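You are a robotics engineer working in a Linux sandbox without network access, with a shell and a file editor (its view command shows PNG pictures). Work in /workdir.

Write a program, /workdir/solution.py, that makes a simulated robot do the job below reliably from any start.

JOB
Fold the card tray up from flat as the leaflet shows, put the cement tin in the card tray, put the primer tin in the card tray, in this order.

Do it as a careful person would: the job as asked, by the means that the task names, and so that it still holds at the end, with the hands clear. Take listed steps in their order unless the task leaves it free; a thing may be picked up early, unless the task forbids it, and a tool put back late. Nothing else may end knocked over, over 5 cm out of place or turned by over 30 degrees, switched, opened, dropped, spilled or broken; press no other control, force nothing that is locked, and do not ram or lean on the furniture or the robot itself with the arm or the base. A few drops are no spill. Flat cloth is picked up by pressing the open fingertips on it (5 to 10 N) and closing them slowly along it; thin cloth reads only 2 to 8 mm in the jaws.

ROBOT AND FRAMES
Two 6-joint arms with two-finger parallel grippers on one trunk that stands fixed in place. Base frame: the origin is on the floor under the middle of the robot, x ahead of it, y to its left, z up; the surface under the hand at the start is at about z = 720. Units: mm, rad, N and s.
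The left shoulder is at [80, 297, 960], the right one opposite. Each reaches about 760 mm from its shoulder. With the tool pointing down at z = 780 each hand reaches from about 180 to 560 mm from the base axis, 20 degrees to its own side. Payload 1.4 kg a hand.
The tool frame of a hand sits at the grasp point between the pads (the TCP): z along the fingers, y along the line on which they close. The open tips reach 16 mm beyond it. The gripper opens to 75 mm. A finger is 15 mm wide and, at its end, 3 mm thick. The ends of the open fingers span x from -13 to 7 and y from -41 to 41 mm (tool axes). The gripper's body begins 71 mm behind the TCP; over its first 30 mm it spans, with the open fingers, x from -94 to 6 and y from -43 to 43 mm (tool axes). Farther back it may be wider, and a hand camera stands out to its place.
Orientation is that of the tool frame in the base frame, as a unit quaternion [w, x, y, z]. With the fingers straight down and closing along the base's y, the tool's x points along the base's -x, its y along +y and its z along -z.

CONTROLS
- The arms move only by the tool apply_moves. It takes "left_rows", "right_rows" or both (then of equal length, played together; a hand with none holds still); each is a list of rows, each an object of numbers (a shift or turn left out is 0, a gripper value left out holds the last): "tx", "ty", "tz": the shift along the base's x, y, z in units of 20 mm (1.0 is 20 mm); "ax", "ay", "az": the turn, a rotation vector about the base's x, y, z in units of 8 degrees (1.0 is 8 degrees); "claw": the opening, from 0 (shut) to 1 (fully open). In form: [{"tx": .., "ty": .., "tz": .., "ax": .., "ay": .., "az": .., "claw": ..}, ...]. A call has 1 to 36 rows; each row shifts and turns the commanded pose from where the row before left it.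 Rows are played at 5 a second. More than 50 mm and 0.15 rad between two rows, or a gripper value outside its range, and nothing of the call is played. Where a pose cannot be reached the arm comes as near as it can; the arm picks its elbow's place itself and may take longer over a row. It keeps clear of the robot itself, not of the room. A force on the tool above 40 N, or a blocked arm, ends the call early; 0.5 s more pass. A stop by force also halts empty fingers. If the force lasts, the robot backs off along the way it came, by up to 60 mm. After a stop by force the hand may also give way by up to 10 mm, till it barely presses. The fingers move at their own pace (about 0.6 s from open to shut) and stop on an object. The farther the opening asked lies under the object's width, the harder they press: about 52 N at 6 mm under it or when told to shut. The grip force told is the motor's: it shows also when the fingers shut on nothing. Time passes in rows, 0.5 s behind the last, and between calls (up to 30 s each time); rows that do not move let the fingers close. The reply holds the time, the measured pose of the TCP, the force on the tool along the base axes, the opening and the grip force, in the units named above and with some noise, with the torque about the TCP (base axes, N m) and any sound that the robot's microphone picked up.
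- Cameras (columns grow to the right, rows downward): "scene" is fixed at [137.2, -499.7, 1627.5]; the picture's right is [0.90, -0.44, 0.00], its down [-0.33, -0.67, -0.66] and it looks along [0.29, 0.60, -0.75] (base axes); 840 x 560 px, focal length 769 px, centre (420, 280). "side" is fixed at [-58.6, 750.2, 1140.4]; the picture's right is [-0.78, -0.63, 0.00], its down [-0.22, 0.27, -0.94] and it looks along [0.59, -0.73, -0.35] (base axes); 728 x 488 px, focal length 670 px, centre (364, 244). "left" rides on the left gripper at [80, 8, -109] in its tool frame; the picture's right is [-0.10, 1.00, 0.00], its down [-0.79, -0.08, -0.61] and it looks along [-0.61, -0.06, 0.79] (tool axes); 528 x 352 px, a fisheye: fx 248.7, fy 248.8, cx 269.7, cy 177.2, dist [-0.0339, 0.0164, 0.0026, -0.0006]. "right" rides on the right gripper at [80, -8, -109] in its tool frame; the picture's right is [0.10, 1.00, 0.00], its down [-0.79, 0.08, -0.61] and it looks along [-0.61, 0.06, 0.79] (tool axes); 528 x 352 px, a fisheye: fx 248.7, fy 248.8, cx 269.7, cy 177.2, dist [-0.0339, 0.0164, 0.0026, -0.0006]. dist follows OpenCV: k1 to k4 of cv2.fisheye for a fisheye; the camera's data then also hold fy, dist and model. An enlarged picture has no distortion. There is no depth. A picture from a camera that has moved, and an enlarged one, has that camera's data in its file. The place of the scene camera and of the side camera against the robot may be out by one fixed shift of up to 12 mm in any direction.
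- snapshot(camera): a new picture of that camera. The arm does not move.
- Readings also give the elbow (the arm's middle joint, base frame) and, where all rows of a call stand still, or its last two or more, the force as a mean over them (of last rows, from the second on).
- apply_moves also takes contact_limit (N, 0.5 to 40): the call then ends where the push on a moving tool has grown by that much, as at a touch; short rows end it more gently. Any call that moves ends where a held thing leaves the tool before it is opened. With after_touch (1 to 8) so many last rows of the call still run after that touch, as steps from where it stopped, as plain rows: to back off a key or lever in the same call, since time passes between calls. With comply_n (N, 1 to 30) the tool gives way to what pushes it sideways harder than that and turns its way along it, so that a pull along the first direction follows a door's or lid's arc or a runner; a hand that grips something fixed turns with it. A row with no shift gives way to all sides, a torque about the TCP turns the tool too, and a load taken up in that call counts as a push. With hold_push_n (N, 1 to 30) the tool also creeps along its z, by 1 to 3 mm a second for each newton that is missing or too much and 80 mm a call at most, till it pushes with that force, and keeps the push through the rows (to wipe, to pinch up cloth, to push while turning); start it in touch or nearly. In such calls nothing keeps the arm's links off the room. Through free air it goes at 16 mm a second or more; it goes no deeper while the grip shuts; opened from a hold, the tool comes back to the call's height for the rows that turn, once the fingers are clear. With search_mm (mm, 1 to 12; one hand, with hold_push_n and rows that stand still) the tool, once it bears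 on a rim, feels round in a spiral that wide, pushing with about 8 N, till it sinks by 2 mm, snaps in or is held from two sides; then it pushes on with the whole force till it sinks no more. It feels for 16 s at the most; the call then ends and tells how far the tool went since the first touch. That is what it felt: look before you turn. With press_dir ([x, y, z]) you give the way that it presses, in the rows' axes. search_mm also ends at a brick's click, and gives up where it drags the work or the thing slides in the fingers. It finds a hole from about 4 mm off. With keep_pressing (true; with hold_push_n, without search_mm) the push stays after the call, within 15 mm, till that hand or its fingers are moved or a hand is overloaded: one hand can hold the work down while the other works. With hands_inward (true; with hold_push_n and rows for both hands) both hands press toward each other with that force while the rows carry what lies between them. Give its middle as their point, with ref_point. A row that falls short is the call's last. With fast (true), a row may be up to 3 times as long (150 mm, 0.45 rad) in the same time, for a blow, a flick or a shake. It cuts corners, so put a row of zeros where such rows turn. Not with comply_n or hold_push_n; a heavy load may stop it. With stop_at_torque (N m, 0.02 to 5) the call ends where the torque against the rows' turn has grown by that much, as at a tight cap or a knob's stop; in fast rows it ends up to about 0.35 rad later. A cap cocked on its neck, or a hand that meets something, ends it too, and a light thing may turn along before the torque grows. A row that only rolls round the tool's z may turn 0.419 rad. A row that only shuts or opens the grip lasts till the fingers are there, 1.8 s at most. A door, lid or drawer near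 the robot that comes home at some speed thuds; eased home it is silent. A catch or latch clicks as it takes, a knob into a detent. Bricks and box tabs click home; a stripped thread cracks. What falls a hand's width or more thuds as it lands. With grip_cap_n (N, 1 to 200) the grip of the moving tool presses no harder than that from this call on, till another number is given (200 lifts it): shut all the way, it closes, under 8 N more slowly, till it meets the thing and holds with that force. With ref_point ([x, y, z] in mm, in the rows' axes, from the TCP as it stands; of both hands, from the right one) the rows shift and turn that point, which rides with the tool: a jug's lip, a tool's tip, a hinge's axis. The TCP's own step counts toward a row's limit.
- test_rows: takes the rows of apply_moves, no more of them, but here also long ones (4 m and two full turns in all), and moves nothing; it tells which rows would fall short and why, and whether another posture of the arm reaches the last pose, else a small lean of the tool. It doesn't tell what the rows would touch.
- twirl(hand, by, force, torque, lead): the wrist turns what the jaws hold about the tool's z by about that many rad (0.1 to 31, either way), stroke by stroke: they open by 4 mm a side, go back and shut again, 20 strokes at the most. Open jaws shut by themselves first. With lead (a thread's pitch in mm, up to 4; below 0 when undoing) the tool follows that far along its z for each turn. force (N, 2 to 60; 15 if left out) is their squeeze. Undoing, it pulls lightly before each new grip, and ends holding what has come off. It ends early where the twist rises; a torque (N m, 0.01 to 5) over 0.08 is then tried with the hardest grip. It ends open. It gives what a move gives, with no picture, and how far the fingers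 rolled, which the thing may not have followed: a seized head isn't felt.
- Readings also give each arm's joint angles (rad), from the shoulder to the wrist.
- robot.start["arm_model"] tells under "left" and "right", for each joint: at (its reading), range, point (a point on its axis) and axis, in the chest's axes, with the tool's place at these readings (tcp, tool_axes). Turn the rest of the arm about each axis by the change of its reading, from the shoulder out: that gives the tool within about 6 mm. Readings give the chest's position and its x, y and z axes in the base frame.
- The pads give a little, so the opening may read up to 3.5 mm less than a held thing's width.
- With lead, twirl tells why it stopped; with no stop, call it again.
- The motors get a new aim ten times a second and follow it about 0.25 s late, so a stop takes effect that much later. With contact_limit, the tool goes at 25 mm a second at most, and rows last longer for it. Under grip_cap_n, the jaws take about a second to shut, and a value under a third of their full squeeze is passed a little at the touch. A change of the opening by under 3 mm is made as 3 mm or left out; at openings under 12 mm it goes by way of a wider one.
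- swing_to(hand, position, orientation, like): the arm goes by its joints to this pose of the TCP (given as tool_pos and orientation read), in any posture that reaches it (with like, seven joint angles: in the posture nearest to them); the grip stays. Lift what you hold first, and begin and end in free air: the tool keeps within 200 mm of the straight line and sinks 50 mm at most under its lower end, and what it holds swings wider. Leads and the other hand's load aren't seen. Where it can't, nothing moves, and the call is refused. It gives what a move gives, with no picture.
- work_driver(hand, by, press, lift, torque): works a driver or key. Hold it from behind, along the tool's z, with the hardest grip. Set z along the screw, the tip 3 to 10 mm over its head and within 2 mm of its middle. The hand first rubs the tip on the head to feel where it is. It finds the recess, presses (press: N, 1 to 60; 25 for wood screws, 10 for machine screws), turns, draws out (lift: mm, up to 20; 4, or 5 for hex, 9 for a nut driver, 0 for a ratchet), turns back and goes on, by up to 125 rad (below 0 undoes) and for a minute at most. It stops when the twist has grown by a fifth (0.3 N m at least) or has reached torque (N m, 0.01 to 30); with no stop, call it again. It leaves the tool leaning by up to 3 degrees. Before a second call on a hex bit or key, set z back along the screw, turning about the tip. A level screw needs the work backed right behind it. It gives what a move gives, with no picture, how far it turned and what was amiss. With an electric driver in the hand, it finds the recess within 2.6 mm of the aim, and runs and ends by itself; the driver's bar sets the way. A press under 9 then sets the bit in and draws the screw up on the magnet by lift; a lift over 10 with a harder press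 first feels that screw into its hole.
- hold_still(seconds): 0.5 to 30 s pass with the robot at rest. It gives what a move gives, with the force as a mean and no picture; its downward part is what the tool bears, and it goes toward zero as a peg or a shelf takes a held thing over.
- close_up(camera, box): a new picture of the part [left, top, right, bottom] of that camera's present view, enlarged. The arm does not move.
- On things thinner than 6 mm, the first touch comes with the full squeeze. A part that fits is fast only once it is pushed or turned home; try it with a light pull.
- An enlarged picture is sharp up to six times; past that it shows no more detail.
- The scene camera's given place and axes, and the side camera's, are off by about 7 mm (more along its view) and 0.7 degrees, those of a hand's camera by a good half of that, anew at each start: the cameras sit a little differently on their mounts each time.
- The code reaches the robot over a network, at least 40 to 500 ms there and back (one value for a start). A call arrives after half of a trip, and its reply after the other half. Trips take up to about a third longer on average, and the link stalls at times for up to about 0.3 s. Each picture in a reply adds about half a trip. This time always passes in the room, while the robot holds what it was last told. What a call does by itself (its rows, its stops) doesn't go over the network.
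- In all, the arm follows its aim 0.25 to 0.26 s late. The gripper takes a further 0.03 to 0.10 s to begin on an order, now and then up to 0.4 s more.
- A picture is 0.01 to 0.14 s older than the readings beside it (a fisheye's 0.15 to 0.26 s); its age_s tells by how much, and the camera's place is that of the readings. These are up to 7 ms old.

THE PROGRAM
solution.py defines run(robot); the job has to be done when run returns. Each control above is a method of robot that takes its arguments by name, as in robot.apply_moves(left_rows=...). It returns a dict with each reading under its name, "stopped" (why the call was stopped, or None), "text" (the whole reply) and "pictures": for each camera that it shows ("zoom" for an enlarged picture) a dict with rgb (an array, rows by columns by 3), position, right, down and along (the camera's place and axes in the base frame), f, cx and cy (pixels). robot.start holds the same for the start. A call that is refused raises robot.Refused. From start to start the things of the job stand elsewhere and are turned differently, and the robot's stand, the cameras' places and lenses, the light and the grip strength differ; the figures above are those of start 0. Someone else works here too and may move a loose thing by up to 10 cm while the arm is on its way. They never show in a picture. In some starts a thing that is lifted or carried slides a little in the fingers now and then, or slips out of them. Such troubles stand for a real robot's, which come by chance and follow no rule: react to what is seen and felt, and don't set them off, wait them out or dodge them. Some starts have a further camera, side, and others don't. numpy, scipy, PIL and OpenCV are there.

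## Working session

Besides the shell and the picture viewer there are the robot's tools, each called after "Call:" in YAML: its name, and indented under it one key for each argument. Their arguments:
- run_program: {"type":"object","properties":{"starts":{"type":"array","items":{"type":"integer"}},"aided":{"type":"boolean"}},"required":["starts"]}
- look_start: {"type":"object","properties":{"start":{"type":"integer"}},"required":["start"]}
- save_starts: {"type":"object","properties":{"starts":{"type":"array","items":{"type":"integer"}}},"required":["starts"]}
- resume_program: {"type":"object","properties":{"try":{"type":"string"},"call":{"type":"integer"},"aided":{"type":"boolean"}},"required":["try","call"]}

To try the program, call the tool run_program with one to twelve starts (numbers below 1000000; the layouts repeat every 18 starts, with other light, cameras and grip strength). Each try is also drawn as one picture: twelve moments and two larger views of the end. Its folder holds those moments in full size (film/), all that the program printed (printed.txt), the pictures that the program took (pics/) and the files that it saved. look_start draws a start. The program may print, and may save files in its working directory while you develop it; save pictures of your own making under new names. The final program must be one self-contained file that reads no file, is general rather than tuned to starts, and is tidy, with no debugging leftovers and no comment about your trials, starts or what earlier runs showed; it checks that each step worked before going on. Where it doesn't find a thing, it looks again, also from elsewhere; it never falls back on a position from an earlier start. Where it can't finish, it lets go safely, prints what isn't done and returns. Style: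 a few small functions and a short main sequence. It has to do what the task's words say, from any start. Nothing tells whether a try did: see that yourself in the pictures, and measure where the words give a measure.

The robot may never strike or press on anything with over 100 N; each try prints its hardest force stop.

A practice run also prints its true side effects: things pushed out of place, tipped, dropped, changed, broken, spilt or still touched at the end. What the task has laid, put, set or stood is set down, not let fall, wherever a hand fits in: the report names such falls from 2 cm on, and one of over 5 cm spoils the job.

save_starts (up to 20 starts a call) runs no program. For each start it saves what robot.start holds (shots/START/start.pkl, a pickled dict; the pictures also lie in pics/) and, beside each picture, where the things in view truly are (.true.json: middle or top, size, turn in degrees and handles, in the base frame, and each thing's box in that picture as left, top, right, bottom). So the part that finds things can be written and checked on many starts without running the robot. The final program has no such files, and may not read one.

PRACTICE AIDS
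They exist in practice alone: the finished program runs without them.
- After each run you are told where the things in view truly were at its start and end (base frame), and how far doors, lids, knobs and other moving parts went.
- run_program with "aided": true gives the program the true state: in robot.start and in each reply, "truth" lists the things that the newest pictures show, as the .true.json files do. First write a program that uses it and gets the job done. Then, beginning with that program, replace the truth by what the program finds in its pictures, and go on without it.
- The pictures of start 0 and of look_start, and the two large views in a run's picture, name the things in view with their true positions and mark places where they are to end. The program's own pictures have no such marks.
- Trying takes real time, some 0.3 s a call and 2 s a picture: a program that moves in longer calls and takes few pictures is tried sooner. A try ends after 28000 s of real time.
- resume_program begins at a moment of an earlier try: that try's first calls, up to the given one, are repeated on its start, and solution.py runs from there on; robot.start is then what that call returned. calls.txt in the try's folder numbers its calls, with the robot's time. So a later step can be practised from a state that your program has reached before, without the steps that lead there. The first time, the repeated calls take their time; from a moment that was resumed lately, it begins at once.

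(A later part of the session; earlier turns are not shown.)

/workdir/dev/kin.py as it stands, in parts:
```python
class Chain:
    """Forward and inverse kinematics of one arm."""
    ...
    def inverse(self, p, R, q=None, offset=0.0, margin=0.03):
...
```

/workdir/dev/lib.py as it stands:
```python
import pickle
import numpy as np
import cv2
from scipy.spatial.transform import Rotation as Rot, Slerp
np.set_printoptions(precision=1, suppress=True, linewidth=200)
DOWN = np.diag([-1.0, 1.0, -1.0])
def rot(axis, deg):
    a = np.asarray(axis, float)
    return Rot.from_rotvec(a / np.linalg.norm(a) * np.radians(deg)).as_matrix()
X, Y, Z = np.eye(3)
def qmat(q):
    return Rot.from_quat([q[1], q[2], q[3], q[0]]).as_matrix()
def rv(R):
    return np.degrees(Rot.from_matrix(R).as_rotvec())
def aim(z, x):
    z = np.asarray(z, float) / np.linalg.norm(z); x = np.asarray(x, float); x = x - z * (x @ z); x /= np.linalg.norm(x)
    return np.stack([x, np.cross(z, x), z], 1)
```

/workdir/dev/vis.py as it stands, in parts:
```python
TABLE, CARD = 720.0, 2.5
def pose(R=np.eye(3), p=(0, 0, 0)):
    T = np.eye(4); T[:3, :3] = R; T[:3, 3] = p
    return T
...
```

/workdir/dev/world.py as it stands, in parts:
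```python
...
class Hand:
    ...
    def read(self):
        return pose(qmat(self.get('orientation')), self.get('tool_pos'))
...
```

Call:
run_program:
  starts: [17]
  aided: true

```text
start 17: the program crashed; ended at 37 s after 26 calls; force stops 0; side effects: sales tray is still touched; sales tray front is still touched; picture: runs/022_start17/film.png
truly, at the start (base frame, mm): card tray middle [421.0, 262.0, 721.0], turned -91.0 degrees; cement tin middle [475.0, -132.0, 764.0], turned 69.0 degrees; card tray inside top [425.0, 262.0, 723.0], turned -91.0 degrees; primer tin middle [382.0, -96.0, 764.0], turned 69.0 degrees; blue t-shirt middle [463.0, -406.0, 765.0], its own corners (two of the hem, then the upper outer ends) [[563.0, -450.0, 722.0], [530.0, -431.0, 721.0], [560.0, -366.0, 750.0], [560.0, -381.0, 724.0]], the middle of its top edge [405.0, -384.0, 798.0], 12% lying open; card tray front wall middle [345.0, 263.0, 721.0], turned to -0.0 degrees (shut 90.0, open 0.0); card tray right front ear middle [345.0, 136.0, 721.0], turned to 0.0 degrees (shut 90.0, open 0.0); card tray right outer wall middle [419.0, 129.0, 721.0], turned to 0.0 degrees (shut 90.0, open 0.0); card tray right wall top middle [418.0, 102.0, 721.0], turned to -0.0 degrees (shut 90.0, open 0.0); card tray left front ear middle [349.0, 390.0, 721.0], turned to 0.0 degrees (shut 90.0, open 0.0); card tray right inner wall middle [418.0, 75.0, 721.0], turned to -0.0 degrees (shut 90.0, open 0.0); card tray back wall middle [497.0, 260.0, 721.0], turned to -0.0 degrees (shut 90.0, open 0.0); card tray right back ear middle [493.0, 133.0, 721.0], turned to 0.0 degrees (shut 90.0, open 0.0); card tray left outer wall middle [423.0, 394.0, 721.0], turned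 to 0.0 degrees (shut 90.0, open 0.0); card tray left wall top middle [424.0, 421.0, 721.0], turned to -0.0 degrees (shut 90.0, open 0.0); card tray left back ear middle [497.0, 387.0, 721.0], turned to 0.0 degrees (shut 90.0, open 0.0)
truly, at the end (base frame, mm): card tray middle [301.0, 463.0, 722.0], turned -88.0 degrees; cement tin middle [475.0, -132.0, 764.0], turned 69.0 degrees; card tray inside top [305.0, 463.0, 724.0], turned -88.0 degrees; primer tin middle [382.0, -96.0, 764.0], turned 69.0 degrees; card tray left front ear middle [227.0, 587.0, 735.0], turned to 0.0 degrees (shut 90.0, open 0.0); card tray front wall middle [230.0, 460.0, 736.0], turned to 36.7 degrees (shut 90.0, open 0.0); card tray left outer wall middle [296.0, 595.0, 722.0], turned to 0.4 degrees (shut 90.0, open 0.0); card tray left wall top middle [295.0, 622.0, 722.0], turned to 0.1 degrees (shut 90.0, open 0.0); card tray left inner wall middle [294.0, 649.0, 722.0], turned to 0.0 degrees (shut 90.0, open 0.0); card tray left back ear middle [371.0, 592.0, 722.0], turned to 0.3 degrees (shut 90.0, open 0.0); card tray back wall middle [376.0, 465.0, 722.0], turned to 0.7 degrees (shut 90.0, open 0.0); blue t-shirt middle [463.0, -406.0, 765.0], its own corners (two of the hem, then the upper outer ends) [[563.0, -450.0, 722.0], [530.0, -431.0, 721.0], [560.0, -366.0, 750.0], [560.0, -381.0, 724.0]], the middle of its top edge [405.0, -384.0, 798.0], 12% lying open; card tray right front ear middle [235.0, 333.0, 736.0], turned to 0.1 degrees (shut 90.0, open 0.0); card tray right outer wall middle [305.0, 330.0, 723.0], turned to 0.1 degrees (shut 90.0, open 0.0); card tray right wall top middle [306.0, 303.0, 723.0], turned to -0.0 degrees (shut 90.0, open 0.0); card tray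 right back ear middle [379.0, 338.0, 723.0], turned to 0.0 degrees (shut 90.0, open 0.0)
truly, parts that move: card tray front wall turns from 90 (shut) to 0 (open) degrees: -0 at the start, -0 to 36.7 on the way, 36.7 at the end; card tray right front ear turns from 90 (shut) to 0 (open) degrees: 0 at the start, 0 to 0.1 on the way, 0.1 at the end; card tray right outer wall turns from 90 (shut) to 0 (open) degrees: 0 at the start, 0 to 0.1 on the way, 0.1 at the end; card tray right wall top turns from 90 (shut) to 0 (open) degrees: -0 at the start, -0 to -0 on the way, -0 at the end; card tray left front ear turns from 90 (shut) to 0 (open) degrees: 0 at the start, 0 to 0 on the way, 0 at the end; card tray right inner wall turns from 90 (shut) to 0 (open) degrees: -0 at the start, -0 to -0 on the way, 0 at the end; card tray back wall turns from 90 (shut) to 0 (open) degrees: -0 at the start, -0 to 0.7 on the way, 0.7 at the end; card tray right back ear turns from 90 (shut) to 0 (open) degrees: 0 at the start, 0 to 0.1 on the way, 0 at the end
edge [253.2 267.6 720. ] 0.4934738 [428.2 266.8  89. ]
dragged [315.6 482.   89.9] goal [273.  554.6]
[313.  472.3  91.3]
c [307.0, 462.0, 722.0] -88.0 t0  | l [ 69.8  64.2 -11.8] z[-10. -44. -35.] F[ 1.  0. -1.] o49.9
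d [308.0, 462.0, 721.0] -88.0 t0  | l [70.6 59.  -9. ] z[-10. -45. -34.] F[-1.  1.  0.] o32.2
d [311.0, 463.0, 722.0] -88.0 t1 bw=0 fw=10 | l [69.8 55.6 -3.9] z[-10. -45. -34.] F[-2.  0.  0.] o20.5
e [301.0, 463.0, 722.0] -88.0 t0 bw=0 fw=36 | l [70.1 59.6  2.1] z[-10. -44. -35.] F[-7.  2.  3.] o2.6
Traceback (most recent call last):
  File "solution.py", line 511, in run
    L.move(*[G(p, 8) for p in np.linspace(38, 135, 9)[1:]], deg=6, rest=1, load=(0, 0, -2)); see('f')
    ~~~~~~^^^^^^^^^^^^^^^^^^^^^^^^^^^^^^^^^^^^^^^^^^^^^^^^^^^^^^^^^^^^^^^^^^^^^^^^^^^^^^^^^
  File "solution.py", line 329, in move
    return self.play(self.rows(tips, claw, step, deg, load, at) + [{}] * rest, **options)
                     ~~~~~~~~~^^^^^^^^^^^^^^^^^^^^^^^^^^^^^^^^^
  File "solution.py", line 316, in rows
    raise Trouble(f'the {self.name} hand cannot reach {tip[:3, 3].round()}')
<run_path>.Trouble: the left hand cannot reach [267. 542. 727.]
```

```bash
cd /workdir; sed -i 's/linspace(38, 135, 9)/linspace(38, 128, 9)/' dev/e13.py; dev/mk.sh dev/lib.py dev/kin.py dev/vis.py dev/world.py dev/act.py dev/e13.py
```

```text
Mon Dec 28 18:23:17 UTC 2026
```

Call:
run_program:
  starts: [17]
  aided: true

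```text
start 17: the program ran to its end; ended at 111 s after 44 calls; force stops 0; side effects: none; picture: runs/023_start17/film.png
truly, at the start (base frame, mm): card tray middle [421.0, 262.0, 721.0], turned -91.0 degrees; cement tin middle [475.0, -132.0, 764.0], turned 69.0 degrees; card tray inside top [425.0, 262.0, 723.0], turned -91.0 degrees; primer tin middle [382.0, -96.0, 764.0], turned 69.0 degrees; blue t-shirt middle [463.0, -406.0, 765.0], its own corners (two of the hem, then the upper outer ends) [[563.0, -450.0, 722.0], [530.0, -431.0, 721.0], [560.0, -366.0, 750.0], [560.0, -381.0, 724.0]], the middle of its top edge [405.0, -384.0, 798.0], 12% lying open; card tray front wall middle [345.0, 263.0, 721.0], turned to -0.0 degrees (shut 90.0, open 0.0); card tray right front ear middle [345.0, 136.0, 721.0], turned to 0.0 degrees (shut 90.0, open 0.0); card tray right outer wall middle [419.0, 129.0, 721.0], turned to 0.0 degrees (shut 90.0, open 0.0); card tray right wall top middle [418.0, 102.0, 721.0], turned to -0.0 degrees (shut 90.0, open 0.0); card tray left front ear middle [349.0, 390.0, 721.0], turned to 0.0 degrees (shut 90.0, open 0.0); card tray right inner wall middle [418.0, 75.0, 721.0], turned to -0.0 degrees (shut 90.0, open 0.0); card tray back wall middle [497.0, 260.0, 721.0], turned to -0.0 degrees (shut 90.0, open 0.0); card tray right back ear middle [493.0, 133.0, 721.0], turned to 0.0 degrees (shut 90.0, open 0.0); card tray left outer wall middle [423.0, 394.0, 721.0], turned to 0.0 degrees (shut 90.0, open 0.0); card tray left wall top middle [424.0, 421.0, 721.0], turned to -0.0 degrees (shut 90.0, open 0.0); card tray left back ear middle [497.0, 387.0, 721.0], turned to 0.0 degrees (shut 90.0, open 0.0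)
truly, at the end (base frame, mm): card tray middle [324.0, 459.0, 721.0], turned -92.0 degrees; cement tin middle [475.0, -132.0, 764.0], turned 69.0 degrees; card tray inside top [328.0, 459.0, 723.0], turned -92.0 degrees; primer tin middle [382.0, -96.0, 764.0], turned 69.0 degrees; card tray left front ear middle [264.0, 588.0, 740.0], turned to -0.6 degrees (shut 90.0, open 0.0); card tray front wall middle [260.0, 461.0, 742.0], turned to 57.0 degrees (shut 90.0, open 0.0); card tray left outer wall middle [328.0, 591.0, 722.0], turned to 0.7 degrees (shut 90.0, open 0.0); card tray left wall top middle [329.0, 619.0, 722.0], turned to 0.1 degrees (shut 90.0, open 0.0); card tray left inner wall middle [330.0, 645.0, 722.0], turned to 0.0 degrees (shut 90.0, open 0.0); card tray left back ear middle [402.0, 584.0, 725.0], turned to 1.3 degrees (shut 90.0, open 0.0); blue t-shirt middle [463.0, -406.0, 765.0], its own corners (two of the hem, then the upper outer ends) [[563.0, -450.0, 722.0], [530.0, -431.0, 721.0], [560.0, -366.0, 750.0], [560.0, -381.0, 724.0]], the middle of its top edge [405.0, -384.0, 798.0], 12% lying open; card tray back wall middle [400.0, 457.0, 724.0], turned to 6.3 degrees (shut 90.0, open 0.0); card tray right front ear middle [257.0, 334.0, 741.0], turned to 0.1 degrees (shut 90.0, open 0.0); card tray right outer wall middle [321.0, 327.0, 722.0], turned to 0.4 degrees (shut 90.0, open 0.0); card tray right wall top middle [320.0, 299.0, 722.0], turned to -0.0 degrees (shut 90.0, open 0.0); card tray right back ear middle [395.0, 330.0, 724.0], turned to 0.0 degrees (shut 90.0, open 0.0)
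truly, parts that move: card tray front wall turns from 90 (shut) to 0 (open) degrees: -0 at the start, -0 to 105.8 on the way, 57 at the end; card tray right front ear turns from 90 (shut) to 0 (open) degrees: 0 at the start, 0 to 0.1 on the way, 0.1 at the end; card tray right outer wall turns from 90 (shut) to 0 (open) degrees: 0 at the start, 0 to 0.5 on the way, 0.4 at the end; card tray right wall top turns from 90 (shut) to 0 (open) degrees: -0 at the start, -0 to -0 on the way, -0 at the end; card tray left front ear turns from 90 (shut) to 0 (open) degrees: 0 at the start, -0.6 to 0 on the way, -0.6 at the end; card tray right inner wall turns from 90 (shut) to 0 (open) degrees: -0 at the start, -0 to -0 on the way, -0 at the end; card tray back wall turns from 90 (shut) to 0 (open) degrees: -0 at the start, -0 to 20.1 on the way, 6.3 at the end; card tray right back ear turns from 90 (shut) to 0 (open) degrees: 0 at the start, 0 to 0 on the way, 0 at the end
edge [253.4 266.1 720. ] 0.43733194 [428.4 266.8  89. ]
dragged [314.7 483.2  90.3] goal [273.2 554.6]
[313.7 469.6  91. ]
c [308.0, 460.0, 721.0] -89.0 t0  | l [ 68.5  64.5 -12.2] z[-10. -45. -35.] F[-1.  2. -2.] o49.9
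d [307.0, 460.0, 721.0] -89.0 t0  | l [67.5 59.4 -9.2] z[-10. -45. -34.] F[ 0. -0.  2.] o32.2
d [311.0, 460.0, 722.0] -89.0 t0 fw=10 | l [68.2 55.6 -5.3] z[-10. -45. -34.] F[-2. -0.  0.] o20.8
e [300.0, 460.0, 722.0] -89.0 t0 fw=35 | l [68.6 60.1  1.5] z[-10. -44. -35.] F[-7.  1.  3.] o3.1
f [318.0, 464.0, 741.0] -89.0 t20 bw=19 fw=100 lbe=1 low=2 | l [71.4 36.3 39.9] z[-11.  32. -46.] F[-3. -1. 13.] o2.9
b120 [316.0, 464.0, 729.0] -89.0 t8 bw=8 fw=105 lbe=1 low=2 | l [70.6 42.1 19.3] z[-10.  27. -50.] F[1. 2. 7.] o2.6
[0.22, -0.75, 0.01]
b110 [316.0, 461.0, 724.0] -89.0 t2 bw=6 fw=103 lbe=1 low=1 | l [67.8 43.4  8.6] z[-10.  18. -53.] F[2. 1. 2.] o2.3
[-0.02, -0.29, -0.03]
b100 [315.0, 460.0, 723.0] -89.0 t1 bw=6 fw=96 lbe=1 low=1 | l [67.1 45.   6.5] z[-10.   9. -56.] F[1. 1. 0.] o2.3
[-0.04, -0.09, 0.02]
o30 [324.0, 459.0, 721.0] -92.0 t0 bw=6 fw=57 lbe=1 low=0 | l [66.5 47.6 13.6] z[-10.  10. -56.] F[-0.  1. -0.] o30.4
o75 [324.0, 459.0, 721.0] -92.0 t0 bw=6 fw=57 lbe=1 low=0 | l [67.6 50.5 17.1] z[-10.   0. -56.] F[ 0.  1. -1.] o74.9
g [324.0, 459.0, 721.0] -92.0 t0 bw=6 fw=57 lbe=1 low=0 | l [67.4 50.7 88.7] z[-10.   0. -56.] F[ 2.  4. -2.] o74.9
h [324.0, 459.0, 721.0] -92.0 t0 bw=6 fw=57 lbe=1 low=0 | l [68.6 51.3 89.1] z[-10.   0. -56.] F[-0.  0.  1.] o74.9
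h [324.0, 459.0, 721.0] -92.0 t0 bw=6 fw=57 lbe=1 low=0 | l [68.9 50.9 89.9] z[-10.   0. -56.] F[ 0.  1. -1.] o74.9
```

```bash
cd /workdir
cat > dev/t_path.py <<'EOF'
for f in ('lib','kin','vis'): exec(open(f'dev/{f}.py').read())
st=pickle.load(open('shots/17/start.pkl','rb'))
ch={h:Chain(st,h) for h in ('left','right')}
def flat(x,y,t): return pose(rot(Z,t),(x,y,TABLE))
def on_wall(phi,a,u,lean,side=-1):
    d=np.array([0,np.cos(np.radians(phi)),np.sin(np.radians(phi))])
    return pose(aim(-d,side*X)@rot(Y,lean),np.array([u,51.5,1.25])+a*d)
def margin(h,T,q=None):
    T=T@pose(p=(0,0,-16)); c=ch[h]
    q=c.inverse(T[:3,3],T[:3,:3],q,margin=0.0)
    if q is None: return -1,None
    m=np.degrees(np.minimum(q-c.limits[:,0],c.limits[:,1]-q)); return f'{m.min():.0f}/{m.argmin()+1}',q
if __name__=='__main__':
  for e in (235,295,355):
    print('edge',e)
    for y,t,phis in ((480,90,(38,90,120,130,135)),(400,90,(120,130,135)),(300,90,(120,130,135)),(400,45,(90,135,152)),(350,20,(90,152)),(350,0,(90,152)),(400,0,(90,152)),(400,-45,(90,)),(440,-90,(80,)),(480,-90,(80,))):
        print('  ',y,t,[(p,margin('left',flat(e+60,y,t)@on_wall(p,12,70,10))[0]) for p in phis])
EOF
python3 dev/t_path.py
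```

```text
edge 235
   480 90 [(38, '36/5'), (90, '46/4'), (120, '18/4'), (130, '5/4'), (135, -1)]
   400 90 [(120, '27/4'), (130, '16/4'), (135, '10/4')]
   300 90 [(120, '35/4'), (130, '24/4'), (135, '18/4')]
   400 45 [(90, '43/4'), (135, '17/4'), (152, -1)]
   350 20 [(90, '43/4'), (152, '9/4')]
   350 0 [(90, '42/4'), (152, '28/4')]
   400 0 [(90, '40/4'), (152, '28/5')]
   400 -45 [(90, '49/4')]
   440 -90 [(80, '29/6')]
   480 -90 [(80, '22/6')]
edge 295
   480 90 [(38, '36/5'), (90, '42/4'), (120, '5/4'), (130, -1), (135, -1)]
   400 90 [(120, '17/4'), (130, '3/4'), (135, -1)]
   300 90 [(120, '26/4'), (130, '13/4'), (135, '7/4')]
   400 45 [(90, '35/4'), (135, -1), (152, -1)]
   350 20 [(90, '33/4'), (152, -1)]
   350 0 [(90, '31/4'), (152, '15/4')]
   400 0 [(90, '28/4'), (152, '28/4')]
   400 -45 [(90, '38/4')]
   440 -90 [(80, '29/6')]
   480 -90 [(80, '23/6')]
edge 355
   480 90 [(38, '37/5'), (90, '35/4'), (120, -1), (130, -1), (135, -1)]
   400 90 [(120, '4/4'), (130, -1), (135, -1)]
   300 90 [(120, '15/4'), (130, -1), (135, -1)]
   400 45 [(90, '23/4'), (135, -1), (152, -1)]
   350 20 [(90, '19/4'), (152, -1)]
   350 0 [(90, '13/4'), (152, -1)]
   400 0 [(90, '4/4'), (152, '2/4')]
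   400 -45 [(90, '24/4')]
   440 -90 [(80, '29/6')]
   480 -90 [(80, '23/6')]
```

```bash
cd /workdir; ls dev; wc -l dev/*.py; cat dev/lib.py dev/kin.py
```

```text
act.py
e1.py
e10.py
e11.py
e12.py
e13.py
e2.py
e3.py
e4.py
e5.py
e6.py
e7.py
e8.py
e9.py
j14.pkl
kin.py
lib.py
lib0.py
m.py
mk.sh
ov0.png
ov1.png
ov2.png
overview.py
rect.py
t.png
t_edge.py
t_fing.py
t_flat.py
t_joint.py
t_joint2.py
t_joint3.py
t_path.py
t_reach.py
t_reach2.py
t_top.py
vis.py
world.py
   36 dev/act.py
   20 dev/e1.py
   20 dev/e10.py
   16 dev/e11.py
   26 dev/e12.py
   29 dev/e13.py
   17 dev/e2.py
   31 dev/e3.py
   15 dev/e4.py
   23 dev/e5.py
   17 dev/e6.py
   23 dev/e7.py
   23 dev/e8.py
   30 dev/e9.py
   33 dev/kin.py
   17 dev/lib.py
   70 dev/lib0.py
   13 dev/m.py
   18 dev/overview.py
   28 dev/rect.py
    9 dev/t_edge.py
   31 dev/t_fing.py
   18 dev/t_flat.py
   18 dev/t_joint.py
    8 dev/t_joint2.py
   23 dev/t_joint3.py
   17 dev/t_path.py
   17 dev/t_reach.py
   19 dev/t_reach2.py
   13 dev/t_top.py
  220 dev/vis.py
  183 dev/world.py
 1081 total
import pickle
import numpy as np
import cv2
from scipy.spatial.transform import Rotation as Rot, Slerp
np.set_printoptions(precision=1, suppress=True, linewidth=200)
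DOWN = np.diag([-1.0, 1.0, -1.0])
def rot(axis, deg):
    a = np.asarray(axis, float)
    return Rot.from_rotvec(a / np.linalg.norm(a) * np.radians(deg)).as_matrix()
X, Y, Z = np.eye(3)
def qmat(q):
    return Rot.from_quat([q[1], q[2], q[3], q[0]]).as_matrix()
def rv(R):
    return np.degrees(Rot.from_matrix(R).as_rotvec())
def aim(z, x):
    z = np.asarray(z, float) / np.linalg.norm(z); x = np.asarray(x, float); x = x - z * (x @ z); x /= np.linalg.norm(x)
    return np.stack([x, np.cross(z, x), z], 1)
class Chain:
    """Forward and inverse kinematics of one arm."""
    def __init__(self, start, hand):
        m = start['arm_model'][hand]
        use = [0, 1, 3, 4, 5, 6]
        chest = np.array(start['chest position'])
        self.use = use
        self.at = np.array(m['at'])[use]
        self.limits = np.array(m['range'])[use]
        self.points = np.array(m['point'])[use] + chest
        self.axes = np.array(m['axis'])[use]
        self.axes /= np.linalg.norm(self.axes, axis=1)[:, None]
        self.tcp = np.array(m['tcp']) + chest
        self.tool = Rot.from_matrix(np.array(m['tool_axes']).T).as_matrix()
    def forward(self, q):
        turns = Rot.from_rotvec(self.axes * (q - self.at)[:, None]).as_matrix()
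        R, t, axes, points = np.eye(3), np.zeros(3), [], []
        for turn, axis, point in zip(turns, self.axes, self.points):
            axes.append(R @ axis); points.append(R @ point + t)
            R, t = R @ turn, R @ (point - turn @ point) + t
        return R @ self.tcp + t, R @ self.tool, np.array(axes), np.array(points)
    def inverse(self, p, R, q=None, offset=0.0, margin=0.03):
        if q is None:
            q = self.at.copy()
        for _ in range(60):
            p0, R0, axes, points = self.forward(q)
            e = np.r_[(p - p0) / 200, Rot.from_matrix(R @ R0.T).as_rotvec()]
            if np.abs(e).max() < 2e-4:
                return q
            J = np.r_[np.cross(axes, p0 - points).T / 200, axes.T]
            dq = np.linalg.solve(J.T @ J + 2e-4 * np.eye(6), J.T @ e)
            q = np.clip(q + dq * min(1, 0.4 / np.abs(dq).max()), self.limits[:, 0] + offset + margin, self.limits[:, 1] + offset - margin)
        return None
```

```bash
cd /workdir; cat dev/vis.py
```

```text
TABLE, CARD = 720.0, 2.5
def pose(R=np.eye(3), p=(0, 0, 0)):
    T = np.eye(4); T[:3, :3] = R; T[:3, 3] = p
    return T
def apply(T, P):
    return np.asarray(P, float) @ T[:3, :3].T + T[:3, 3]
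def nudge(x):
    return pose(Rot.from_rotvec(np.radians(x[3:6])).as_matrix(), x[:3])
def about(point, axis, deg):
    R = rot(axis, deg)
    return pose(R, point - R @ point)
def make_panels():
    """name: (parent, point on the hinge, hinge axis, outline, which sides of the outline are cut)"""
    out = {'floor': (None, None, None, [(108.3, -51.5), (108.3, 51.5), (-108.3, 51.5), (-108.3, -51.5)], [])}
    for s in (1, -1):
        out['wall', s] = ('floor', (0, 51.5 * s), s * X, [(104.8, 51.5 * s), (104.8, 99.8 * s), (-104.8, 99.8 * s), (-104.8, 51.5 * s)], [1])
    for e in (1, -1):
        for s in (1, -1):
            ear = np.array([(104.8, 54.8), (147.5, 54.8), (151.5, 58.6), (151.5, 81.3), (127, 96.2), (104.8, 97.6)]) * (e, s)
            out['ear', e, s] = (('wall', s), (104.8 * e, 0), -e * Y, ear, [0, 1, 2, 3, 4])
        for name, parent, u0, u1, v0, v1, cut in (('outer', 'floor', 108.3, 156.3, 53, 53, [0, 2]),
                                                   ('top', ('outer', e), 156.3, 163, 48.8, 48.4, [0, 2])):
            out[name, e] = (parent, (u0 * e, 0), -e * Y, [(u0 * e, -v0), (u1 * e, -v1), (u1 * e, v1), (u0 * e, v0)], cut)
        inner = np.array([(163, -48.4), (208, -45.8), (208, -10), (211, -8), (211, 8), (208, 10), (208, 45.8), (163, 48.4)]) * (e, 1)
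        out['inner', e] = (('top', e), (163 * e, 0), -e * Y, inner, [0, 1, 5, 6])
    return out
PANELS = make_panels()
HINGES = [n for n in PANELS if n != 'floor']
def panel_poses(place, angle, lift=(0, 0, 0)):
    """Pose of each panel; a panel's own frame is that of the flat blank, z = 0 in the middle of the card."""
    T = {'floor': pose(rot(Z, place[2]), (place[0], place[1], TABLE + CARD / 2)) @ nudge(np.r_[0, 0, lift, 0])}
    for n in HINGES:
        parent, point, axis = PANELS[n][:3]
        T[n] = T[parent] @ about(np.array([*point, 0.0]), axis, angle.get(n, 0.0))
    return T
def make_rim(spacing=4.0):
    rim = {}
    for n, (_, _, _, poly, cut) in PANELS.items():
        poly = np.array(poly, float); pts = []
        for i in cut:
            a, b = poly[i], poly[(i + 1) % len(poly)]
            length = np.linalg.norm(b - a); t = (b - a) / length
            out = np.array([t[1], -t[0]]); out *= np.sign(out @ (a - poly.mean(0)))
            k = max(1, int(length / spacing))
            pts += [[*(a + (b - a) * f), 0, *t, 0, *out, 0] for f in (np.arange(k) + 0.5) / k]
        if pts: rim[n] = np.array(pts).reshape(-1, 3, 3)
    return rim
RIM = make_rim()
class View:
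    """A picture with its lens, and the camera's pose in the base frame."""
    def __init__(self, pic):
        self.pic = pic
        self.T = pose(Rot.from_matrix(np.stack([pic['right'], pic['down'], pic['along']], 1)).as_matrix(), pic['position'])
        self.rgb = cv2.GaussianBlur(pic['rgb'].astype(np.float32), (0, 0), 0.7)
        r, g, b = self.rgb.transpose(2, 0, 1)
        self.light = self.rgb.max(2)
        self.chroma = np.minimum(r, g * 1.15) - b
        self.yellow = self.chroma / (self.light + 12)
    def pixels(self, P, T=None):
        T = self.T if T is None else T
        x, y, z = np.moveaxis((np.asarray(P, float) - T[:3, 3]) @ T[:3, :3], -1, 0)
        pic = self.pic
        if pic.get('model') == 'fisheye':
            r = np.hypot(x, y) + 1e-9
            t = np.arctan2(r, z)
            s = t * np.polyval([*pic['dist'][::-1], 1], t * t) / r
            return np.stack([pic['cx'] + pic['f'] * x * s, pic['cy'] + pic['fy'] * y * s], -1)
        z = np.maximum(z, 1e-3)
        return np.stack([pic['cx'] + pic['f'] * x / z, pic['cy'] + pic['f'] * y / z], -1) - 0.5
    def sample(self, image, uv, outside=0.0):
        uv = np.clip(uv, -9, 9999).astype(np.float32)
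        return cv2.remap(image, uv[..., 0], uv[..., 1], cv2.INTER_LINEAR, borderValue=outside)
def edge_search(view, image, uv, normal, reach):
    """Along each normal, where the image falls most steeply: (offset in pixels, size of the fall)."""
    steps = np.arange(-reach - 1.5, reach + 1.6, 0.5)
    line = view.sample(image, uv[:, None] + normal[:, None] * steps[:, None], np.nan)
    fall = np.nan_to_num(line[:, :-4] - line[:, 4:]); steps = steps[2:-2]
    best = (fall * np.exp(-0.5 * (steps / (reach + 1)) ** 2))[:, 1:-1].argmax(1) + 1
    a, b, c = (fall[np.arange(len(uv)), best + k] for k in (-1, 0, 1))
    return steps[best] + 0.5 * np.clip(0.5 * (a - c) / np.minimum(a - 2 * b + c, -1e-6), -1, 1), b
def unit(v):
    v = np.asarray(v, float)
    return v / (np.linalg.norm(v, axis=-1, keepdims=True) + 1e-12)
def image_normals(view, T, P, tangent, outward):
    uv = view.pixels(P, T)
    t = unit(view.pixels(P + tangent, T) - uv)
    n = np.stack([t[:, 1], -t[:, 0]], 1)
    return uv, n * np.sign(((view.pixels(P + outward, T) - uv) * n).sum(1))[:, None]
def hits(eye, P, poses, skip):
    """For each sight line through P: the nearest other panel's distance, as a share of the distance to P."""
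    nearest = np.full(len(P), np.inf)
    for n, T in poses.items():
        if n == skip: continue
        inv = np.linalg.inv(T); o, d = apply(inv, eye), (P - eye) @ inv[:3, :3].T
        s = -o[2] / np.where(np.abs(d[:, 2]) < 1e-9, 1e-9, d[:, 2])
        q = o[:2] + d[:, :2] * s[:, None]
        poly = HULLS[n]
        inside = (q @ poly[:, :2].T + poly[:, 2] < 0.5).all(1) & (s > 0)
        nearest = np.where(inside, np.minimum(nearest, s), nearest)
    return nearest
from scipy.spatial import ConvexHull
HULLS = {n: ConvexHull(np.array(p[3], float)).equations for n, p in PANELS.items()}
def rim_matches(view, T, poses, reach):
    """Pairs of a visible point of the card's cut rim and the edge that the picture shows for it."""
    eye, found = T[:3, 3], []
    for n, rim in RIM.items():
        R = poses[n][:3, :3]
        local = rim[:, 0] + Z * np.sign((eye - poses[n][:3, 3]) @ R[:, 2]) * CARD / 2
        P, tangent, outward = apply(poses[n], local), rim[:, 1] @ R.T, rim[:, 2] @ R.T
        sight = unit(eye - P); far = np.linalg.norm(eye - P, axis=1); px = far / view.pic['f']
        cut = CARD * (sight * outward).sum(1) / px
        ok = (np.abs(sight @ R[:, 2]) > 0.15) & (hits(eye, P, poses, n) > 1 - 1.5 / far) & ((eye - P) @ T[:3, 2] < -0.3 * far)
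        ok &= (cut > 1.5) | np.isinf(hits(eye, P + outward * np.maximum(2.5 * px, 3)[:, None], poses, n))
        if not ok.any(): continue
        uv, normal = image_normals(view, T, P[ok], tangent[ok], outward[ok])
        offset, fall = edge_search(view, view.chroma, uv, normal, reach)
        edge = uv + normal * offset[:, None]
        inner = view.sample(view.yellow, (edge - 2.5 * normal)[None])[0]
        chroma = view.sample(view.chroma, (edge - 2.5 * normal)[None])[0]
        beyond = view.sample(view.light, (edge + normal * (np.maximum(cut[ok], 0) + 3.5)[:, None])[None])[0]
        good = (inner > 0.4) & (fall > 0.2 * chroma) & (beyond > 0.45 * view.sample(view.light, (edge - 2.5 * normal)[None])[0])
        found.append((n, local[ok][good], edge[good], normal[good], int(ok.sum())))
    return found
def solve(residual, x, sigma, x0, scale, rounds=3):
    """Robust Gauss-Newton with a Gaussian prior (x0, sigma); parameters with sigma 0 stay."""
    free = np.flatnonzero(sigma > 0); x = x.copy()
    for _ in range(rounds):
        r = residual(x)
        J = np.stack([(residual(x + 0.01 * np.eye(len(x))[i]) - r) / 0.01 for i in free], 1)
        w = 1 / (1 + (r / scale) ** 2) / max(scale, 1) ** 2
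        H = J.T @ (J * w[:, None]) + np.diag(sigma[free] ** -2.0)
        x[free] -= np.linalg.solve(H, J.T @ (w * r) + (x - x0)[free] / sigma[free] ** 2)
    return x
def fit_card(views, place, angle, place_sigma, angle_sigma, view_sigma, reaches=(12, 8, 5, 3, 2)):
    """Fit the card's place, its hinge angles and the cameras' poses to the edges in the views."""
    x0 = np.r_[place, [angle.get(n, 0.0) for n in HINGES], np.zeros(6 * len(views))]
    sigma = np.r_[place_sigma, [angle_sigma.get(n, 0.0) for n in HINGES], np.ravel(view_sigma)].astype(float)
    k = 3 + len(HINGES)
    def unpack(x):
        return panel_poses(x[:3], dict(zip(HINGES, x[3:k]))), [v.T @ nudge(d) for v, d in zip(views, x[k:].reshape(-1, 6))]
    x = x0.copy()
    for reach in reaches:
        poses, cams = unpack(x)
        matches = [rim_matches(v, T, poses, reach) for v, T in zip(views, cams)]
        def residual(x):
            poses, cams = unpack(x); out = [np.zeros(1)]
            for v, T, m in zip(views, cams, matches):
                if m:
                    P = np.concatenate([apply(poses[n], local) for n, local, *_ in m])
                    out.append(((v.pixels(P, T) - np.concatenate([a[2] for a in m])) * np.concatenate([a[3] for a in m])).sum(1))
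            return np.concatenate(out)
        x = solve(residual, x, sigma, x0, reach / 3, 2)
    r = residual(x)[1:]
    return dict(place=x[:3], angle=dict(zip(HINGES, x[3:k])), cams=unpack(x)[1], good=int((np.abs(r) < 1.2).sum()), rms=float(np.median(np.abs(r))) if len(r) else 9,
                seen=sum(a[4] for m in matches for a in m), matches=matches)
def table_grid(x0, x1, y0, y1, step, z=TABLE + CARD):
    gx, gy = np.meshgrid(np.arange(x0, x1, step), np.arange(y0, y1, step))
    return np.stack([gx, gy, np.full(gx.shape, z)], -1)
def find_blank(views, step=5.0):
    """Rough place (x, y, turn) of the flat blank, and how well it fits."""
    grid = table_grid(0, 950, -500, 850, step)
    score = np.zeros(grid.shape[:2], np.float32)
    for v in views:
        uv = v.pixels(grid)
        yellow, light = v.sample(v.yellow, uv), v.sample(v.light, uv)
        front = (grid - v.T[:3, 3]) @ v.T[:3, 2] > 0.35 * np.linalg.norm(grid - v.T[:3, 3], axis=-1)
        score += np.where(yellow > 0.45, 1, -1) * (light > 75) * front
    best, half = (-np.inf,), int(235 / step)
    for turn in range(0, 180, 3):
        shape = np.zeros((2 * half + 1,) * 2, np.uint8)
        for p in PANELS.values():
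            cv2.fillPoly(shape, [np.round(np.array(p[3]) @ rot(Z, turn)[:2, :2].T / step + half).astype(np.int32)], 1)
        kernel = 2.0 * shape.astype(np.float32) - cv2.dilate(shape, np.ones((7, 7)))
        _, top, _, (i, j) = cv2.minMaxLoc(cv2.filter2D(score, -1, kernel, borderType=cv2.BORDER_CONSTANT))
        best = max(best, (top / np.abs(kernel).sum(), grid[j, i, 0], grid[j, i, 1], turn))
    return np.array(best[1:]), best[0]
def draw(view, T, fit, k=0, scale=2):
    im = cv2.resize(view.pic['rgb'][..., ::-1], None, fx=scale, fy=scale, interpolation=cv2.INTER_CUBIC)
    poses = fit['poses'] if 'poses' in fit else panel_poses(fit['place'], fit['angle'])
    for n, p in PANELS.items():
        q = np.c_[np.array(p[3], float), np.full(len(p[3]), CARD / 2)]
        q = np.concatenate([np.linspace(a, b, 8) for a, b in zip(q, np.roll(q, -1, 0))])
        cv2.polylines(im, [np.round(np.clip(((view.pixels(apply(poses[n], q), T) + 0.5) * scale - 0.5), -1e4, 1e4) * 8).astype('i4')], True, (255, 0, 0), 1, cv2.LINE_AA, 3)
    if 'matches' in fit:
        for m in fit['matches'][k]:
            for e in m[2]: cv2.circle(im, tuple(np.round((e + 0.5) * scale - 0.5).astype(int).tolist()), 1, (0, 0, 255), -1)
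    return im
def finger_outline(opening):
    """Points, tangents and outward directions of the fingers' silhouette, in tool axes."""
    w = opening / 2 + 0.57
    parts = [((6.1, w + 2.9, 13), (6.1, w + 5.0, 0), 6, Y), ((6.1, w + 5.0, 0), (6.1, w + 8.3, -15), 6, Y),
             ((6.1, w + 8.3, -15), (6.1, w + 19.1, -40), 8, Y), ((-9.5, w, 13), (-33, w, -20), 14, -Y),
             ((6.1, w + 0.9, 15.3), (6.1, w + 1.9, 15.3), 4, Z)]
    rows = [np.array([np.add(a, np.subtract(b, a) * f), unit(np.subtract(b, a)), out]) * (1, side, 1)
            for side in (1, -1) for a, b, n, out in parts for f in (np.arange(n) + 0.5) / n]
    return np.array(rows).transpose(1, 0, 2)
def fit_mount(view, tool, opening):
    """The hand camera's true pose in tool axes, from where it sees the open fingers."""
    mount, x = np.linalg.inv(tool) @ view.T, np.zeros(6)
    P, tangent, outward = finger_outline(opening)
    for reach in (14, 10, 6, 3, 2):
        uv, normal = image_normals(view, mount @ nudge(x), P, tangent, outward)
        offset, fall = edge_search(view, -view.light, uv, normal, reach)
        edge = uv + normal * offset[:, None]
        def residual(x):
            return ((view.pixels(P, mount @ nudge(x)) - edge) * normal).sum(1)[fall > 15]
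        x = solve(residual, x, np.array([3, 3, 4.5, 0.2, 0.2, 0.2]), np.zeros(6), reach / 3)
    return mount @ nudge(x), np.mean(np.abs(residual(x)) < 0.8) * np.mean(fall > 15)
def find_edge(view, T, near):
    """The counter's front edge before the point near: a frame on it, with x into the counter, and the edge's contrast."""
    best = (-np.inf, None)
    for turn in np.arange(-8, 8.1, 0.25):
        frame = pose(rot(Z, turn), (near[0], near[1], TABLE))
        grid = table_grid(-300, -60, -180, 181, 1.0, 0)[::10]
        light = np.log(view.sample(view.light, view.pixels(apply(frame, grid), T), np.nan) + 10)
        step = np.nan_to_num(light[:, 6:] - light[:, :-6]) + np.nan_to_num(light[:, 4:-2] - light[:, 2:-4])
        score = np.percentile(step, 35, axis=0)
        if score.max() > best[0]:
            best = (score.max(), frame @ pose(p=(grid[0, score.argmax() + 3, 0], 0, 0)))
    return best[1], best[0]
```

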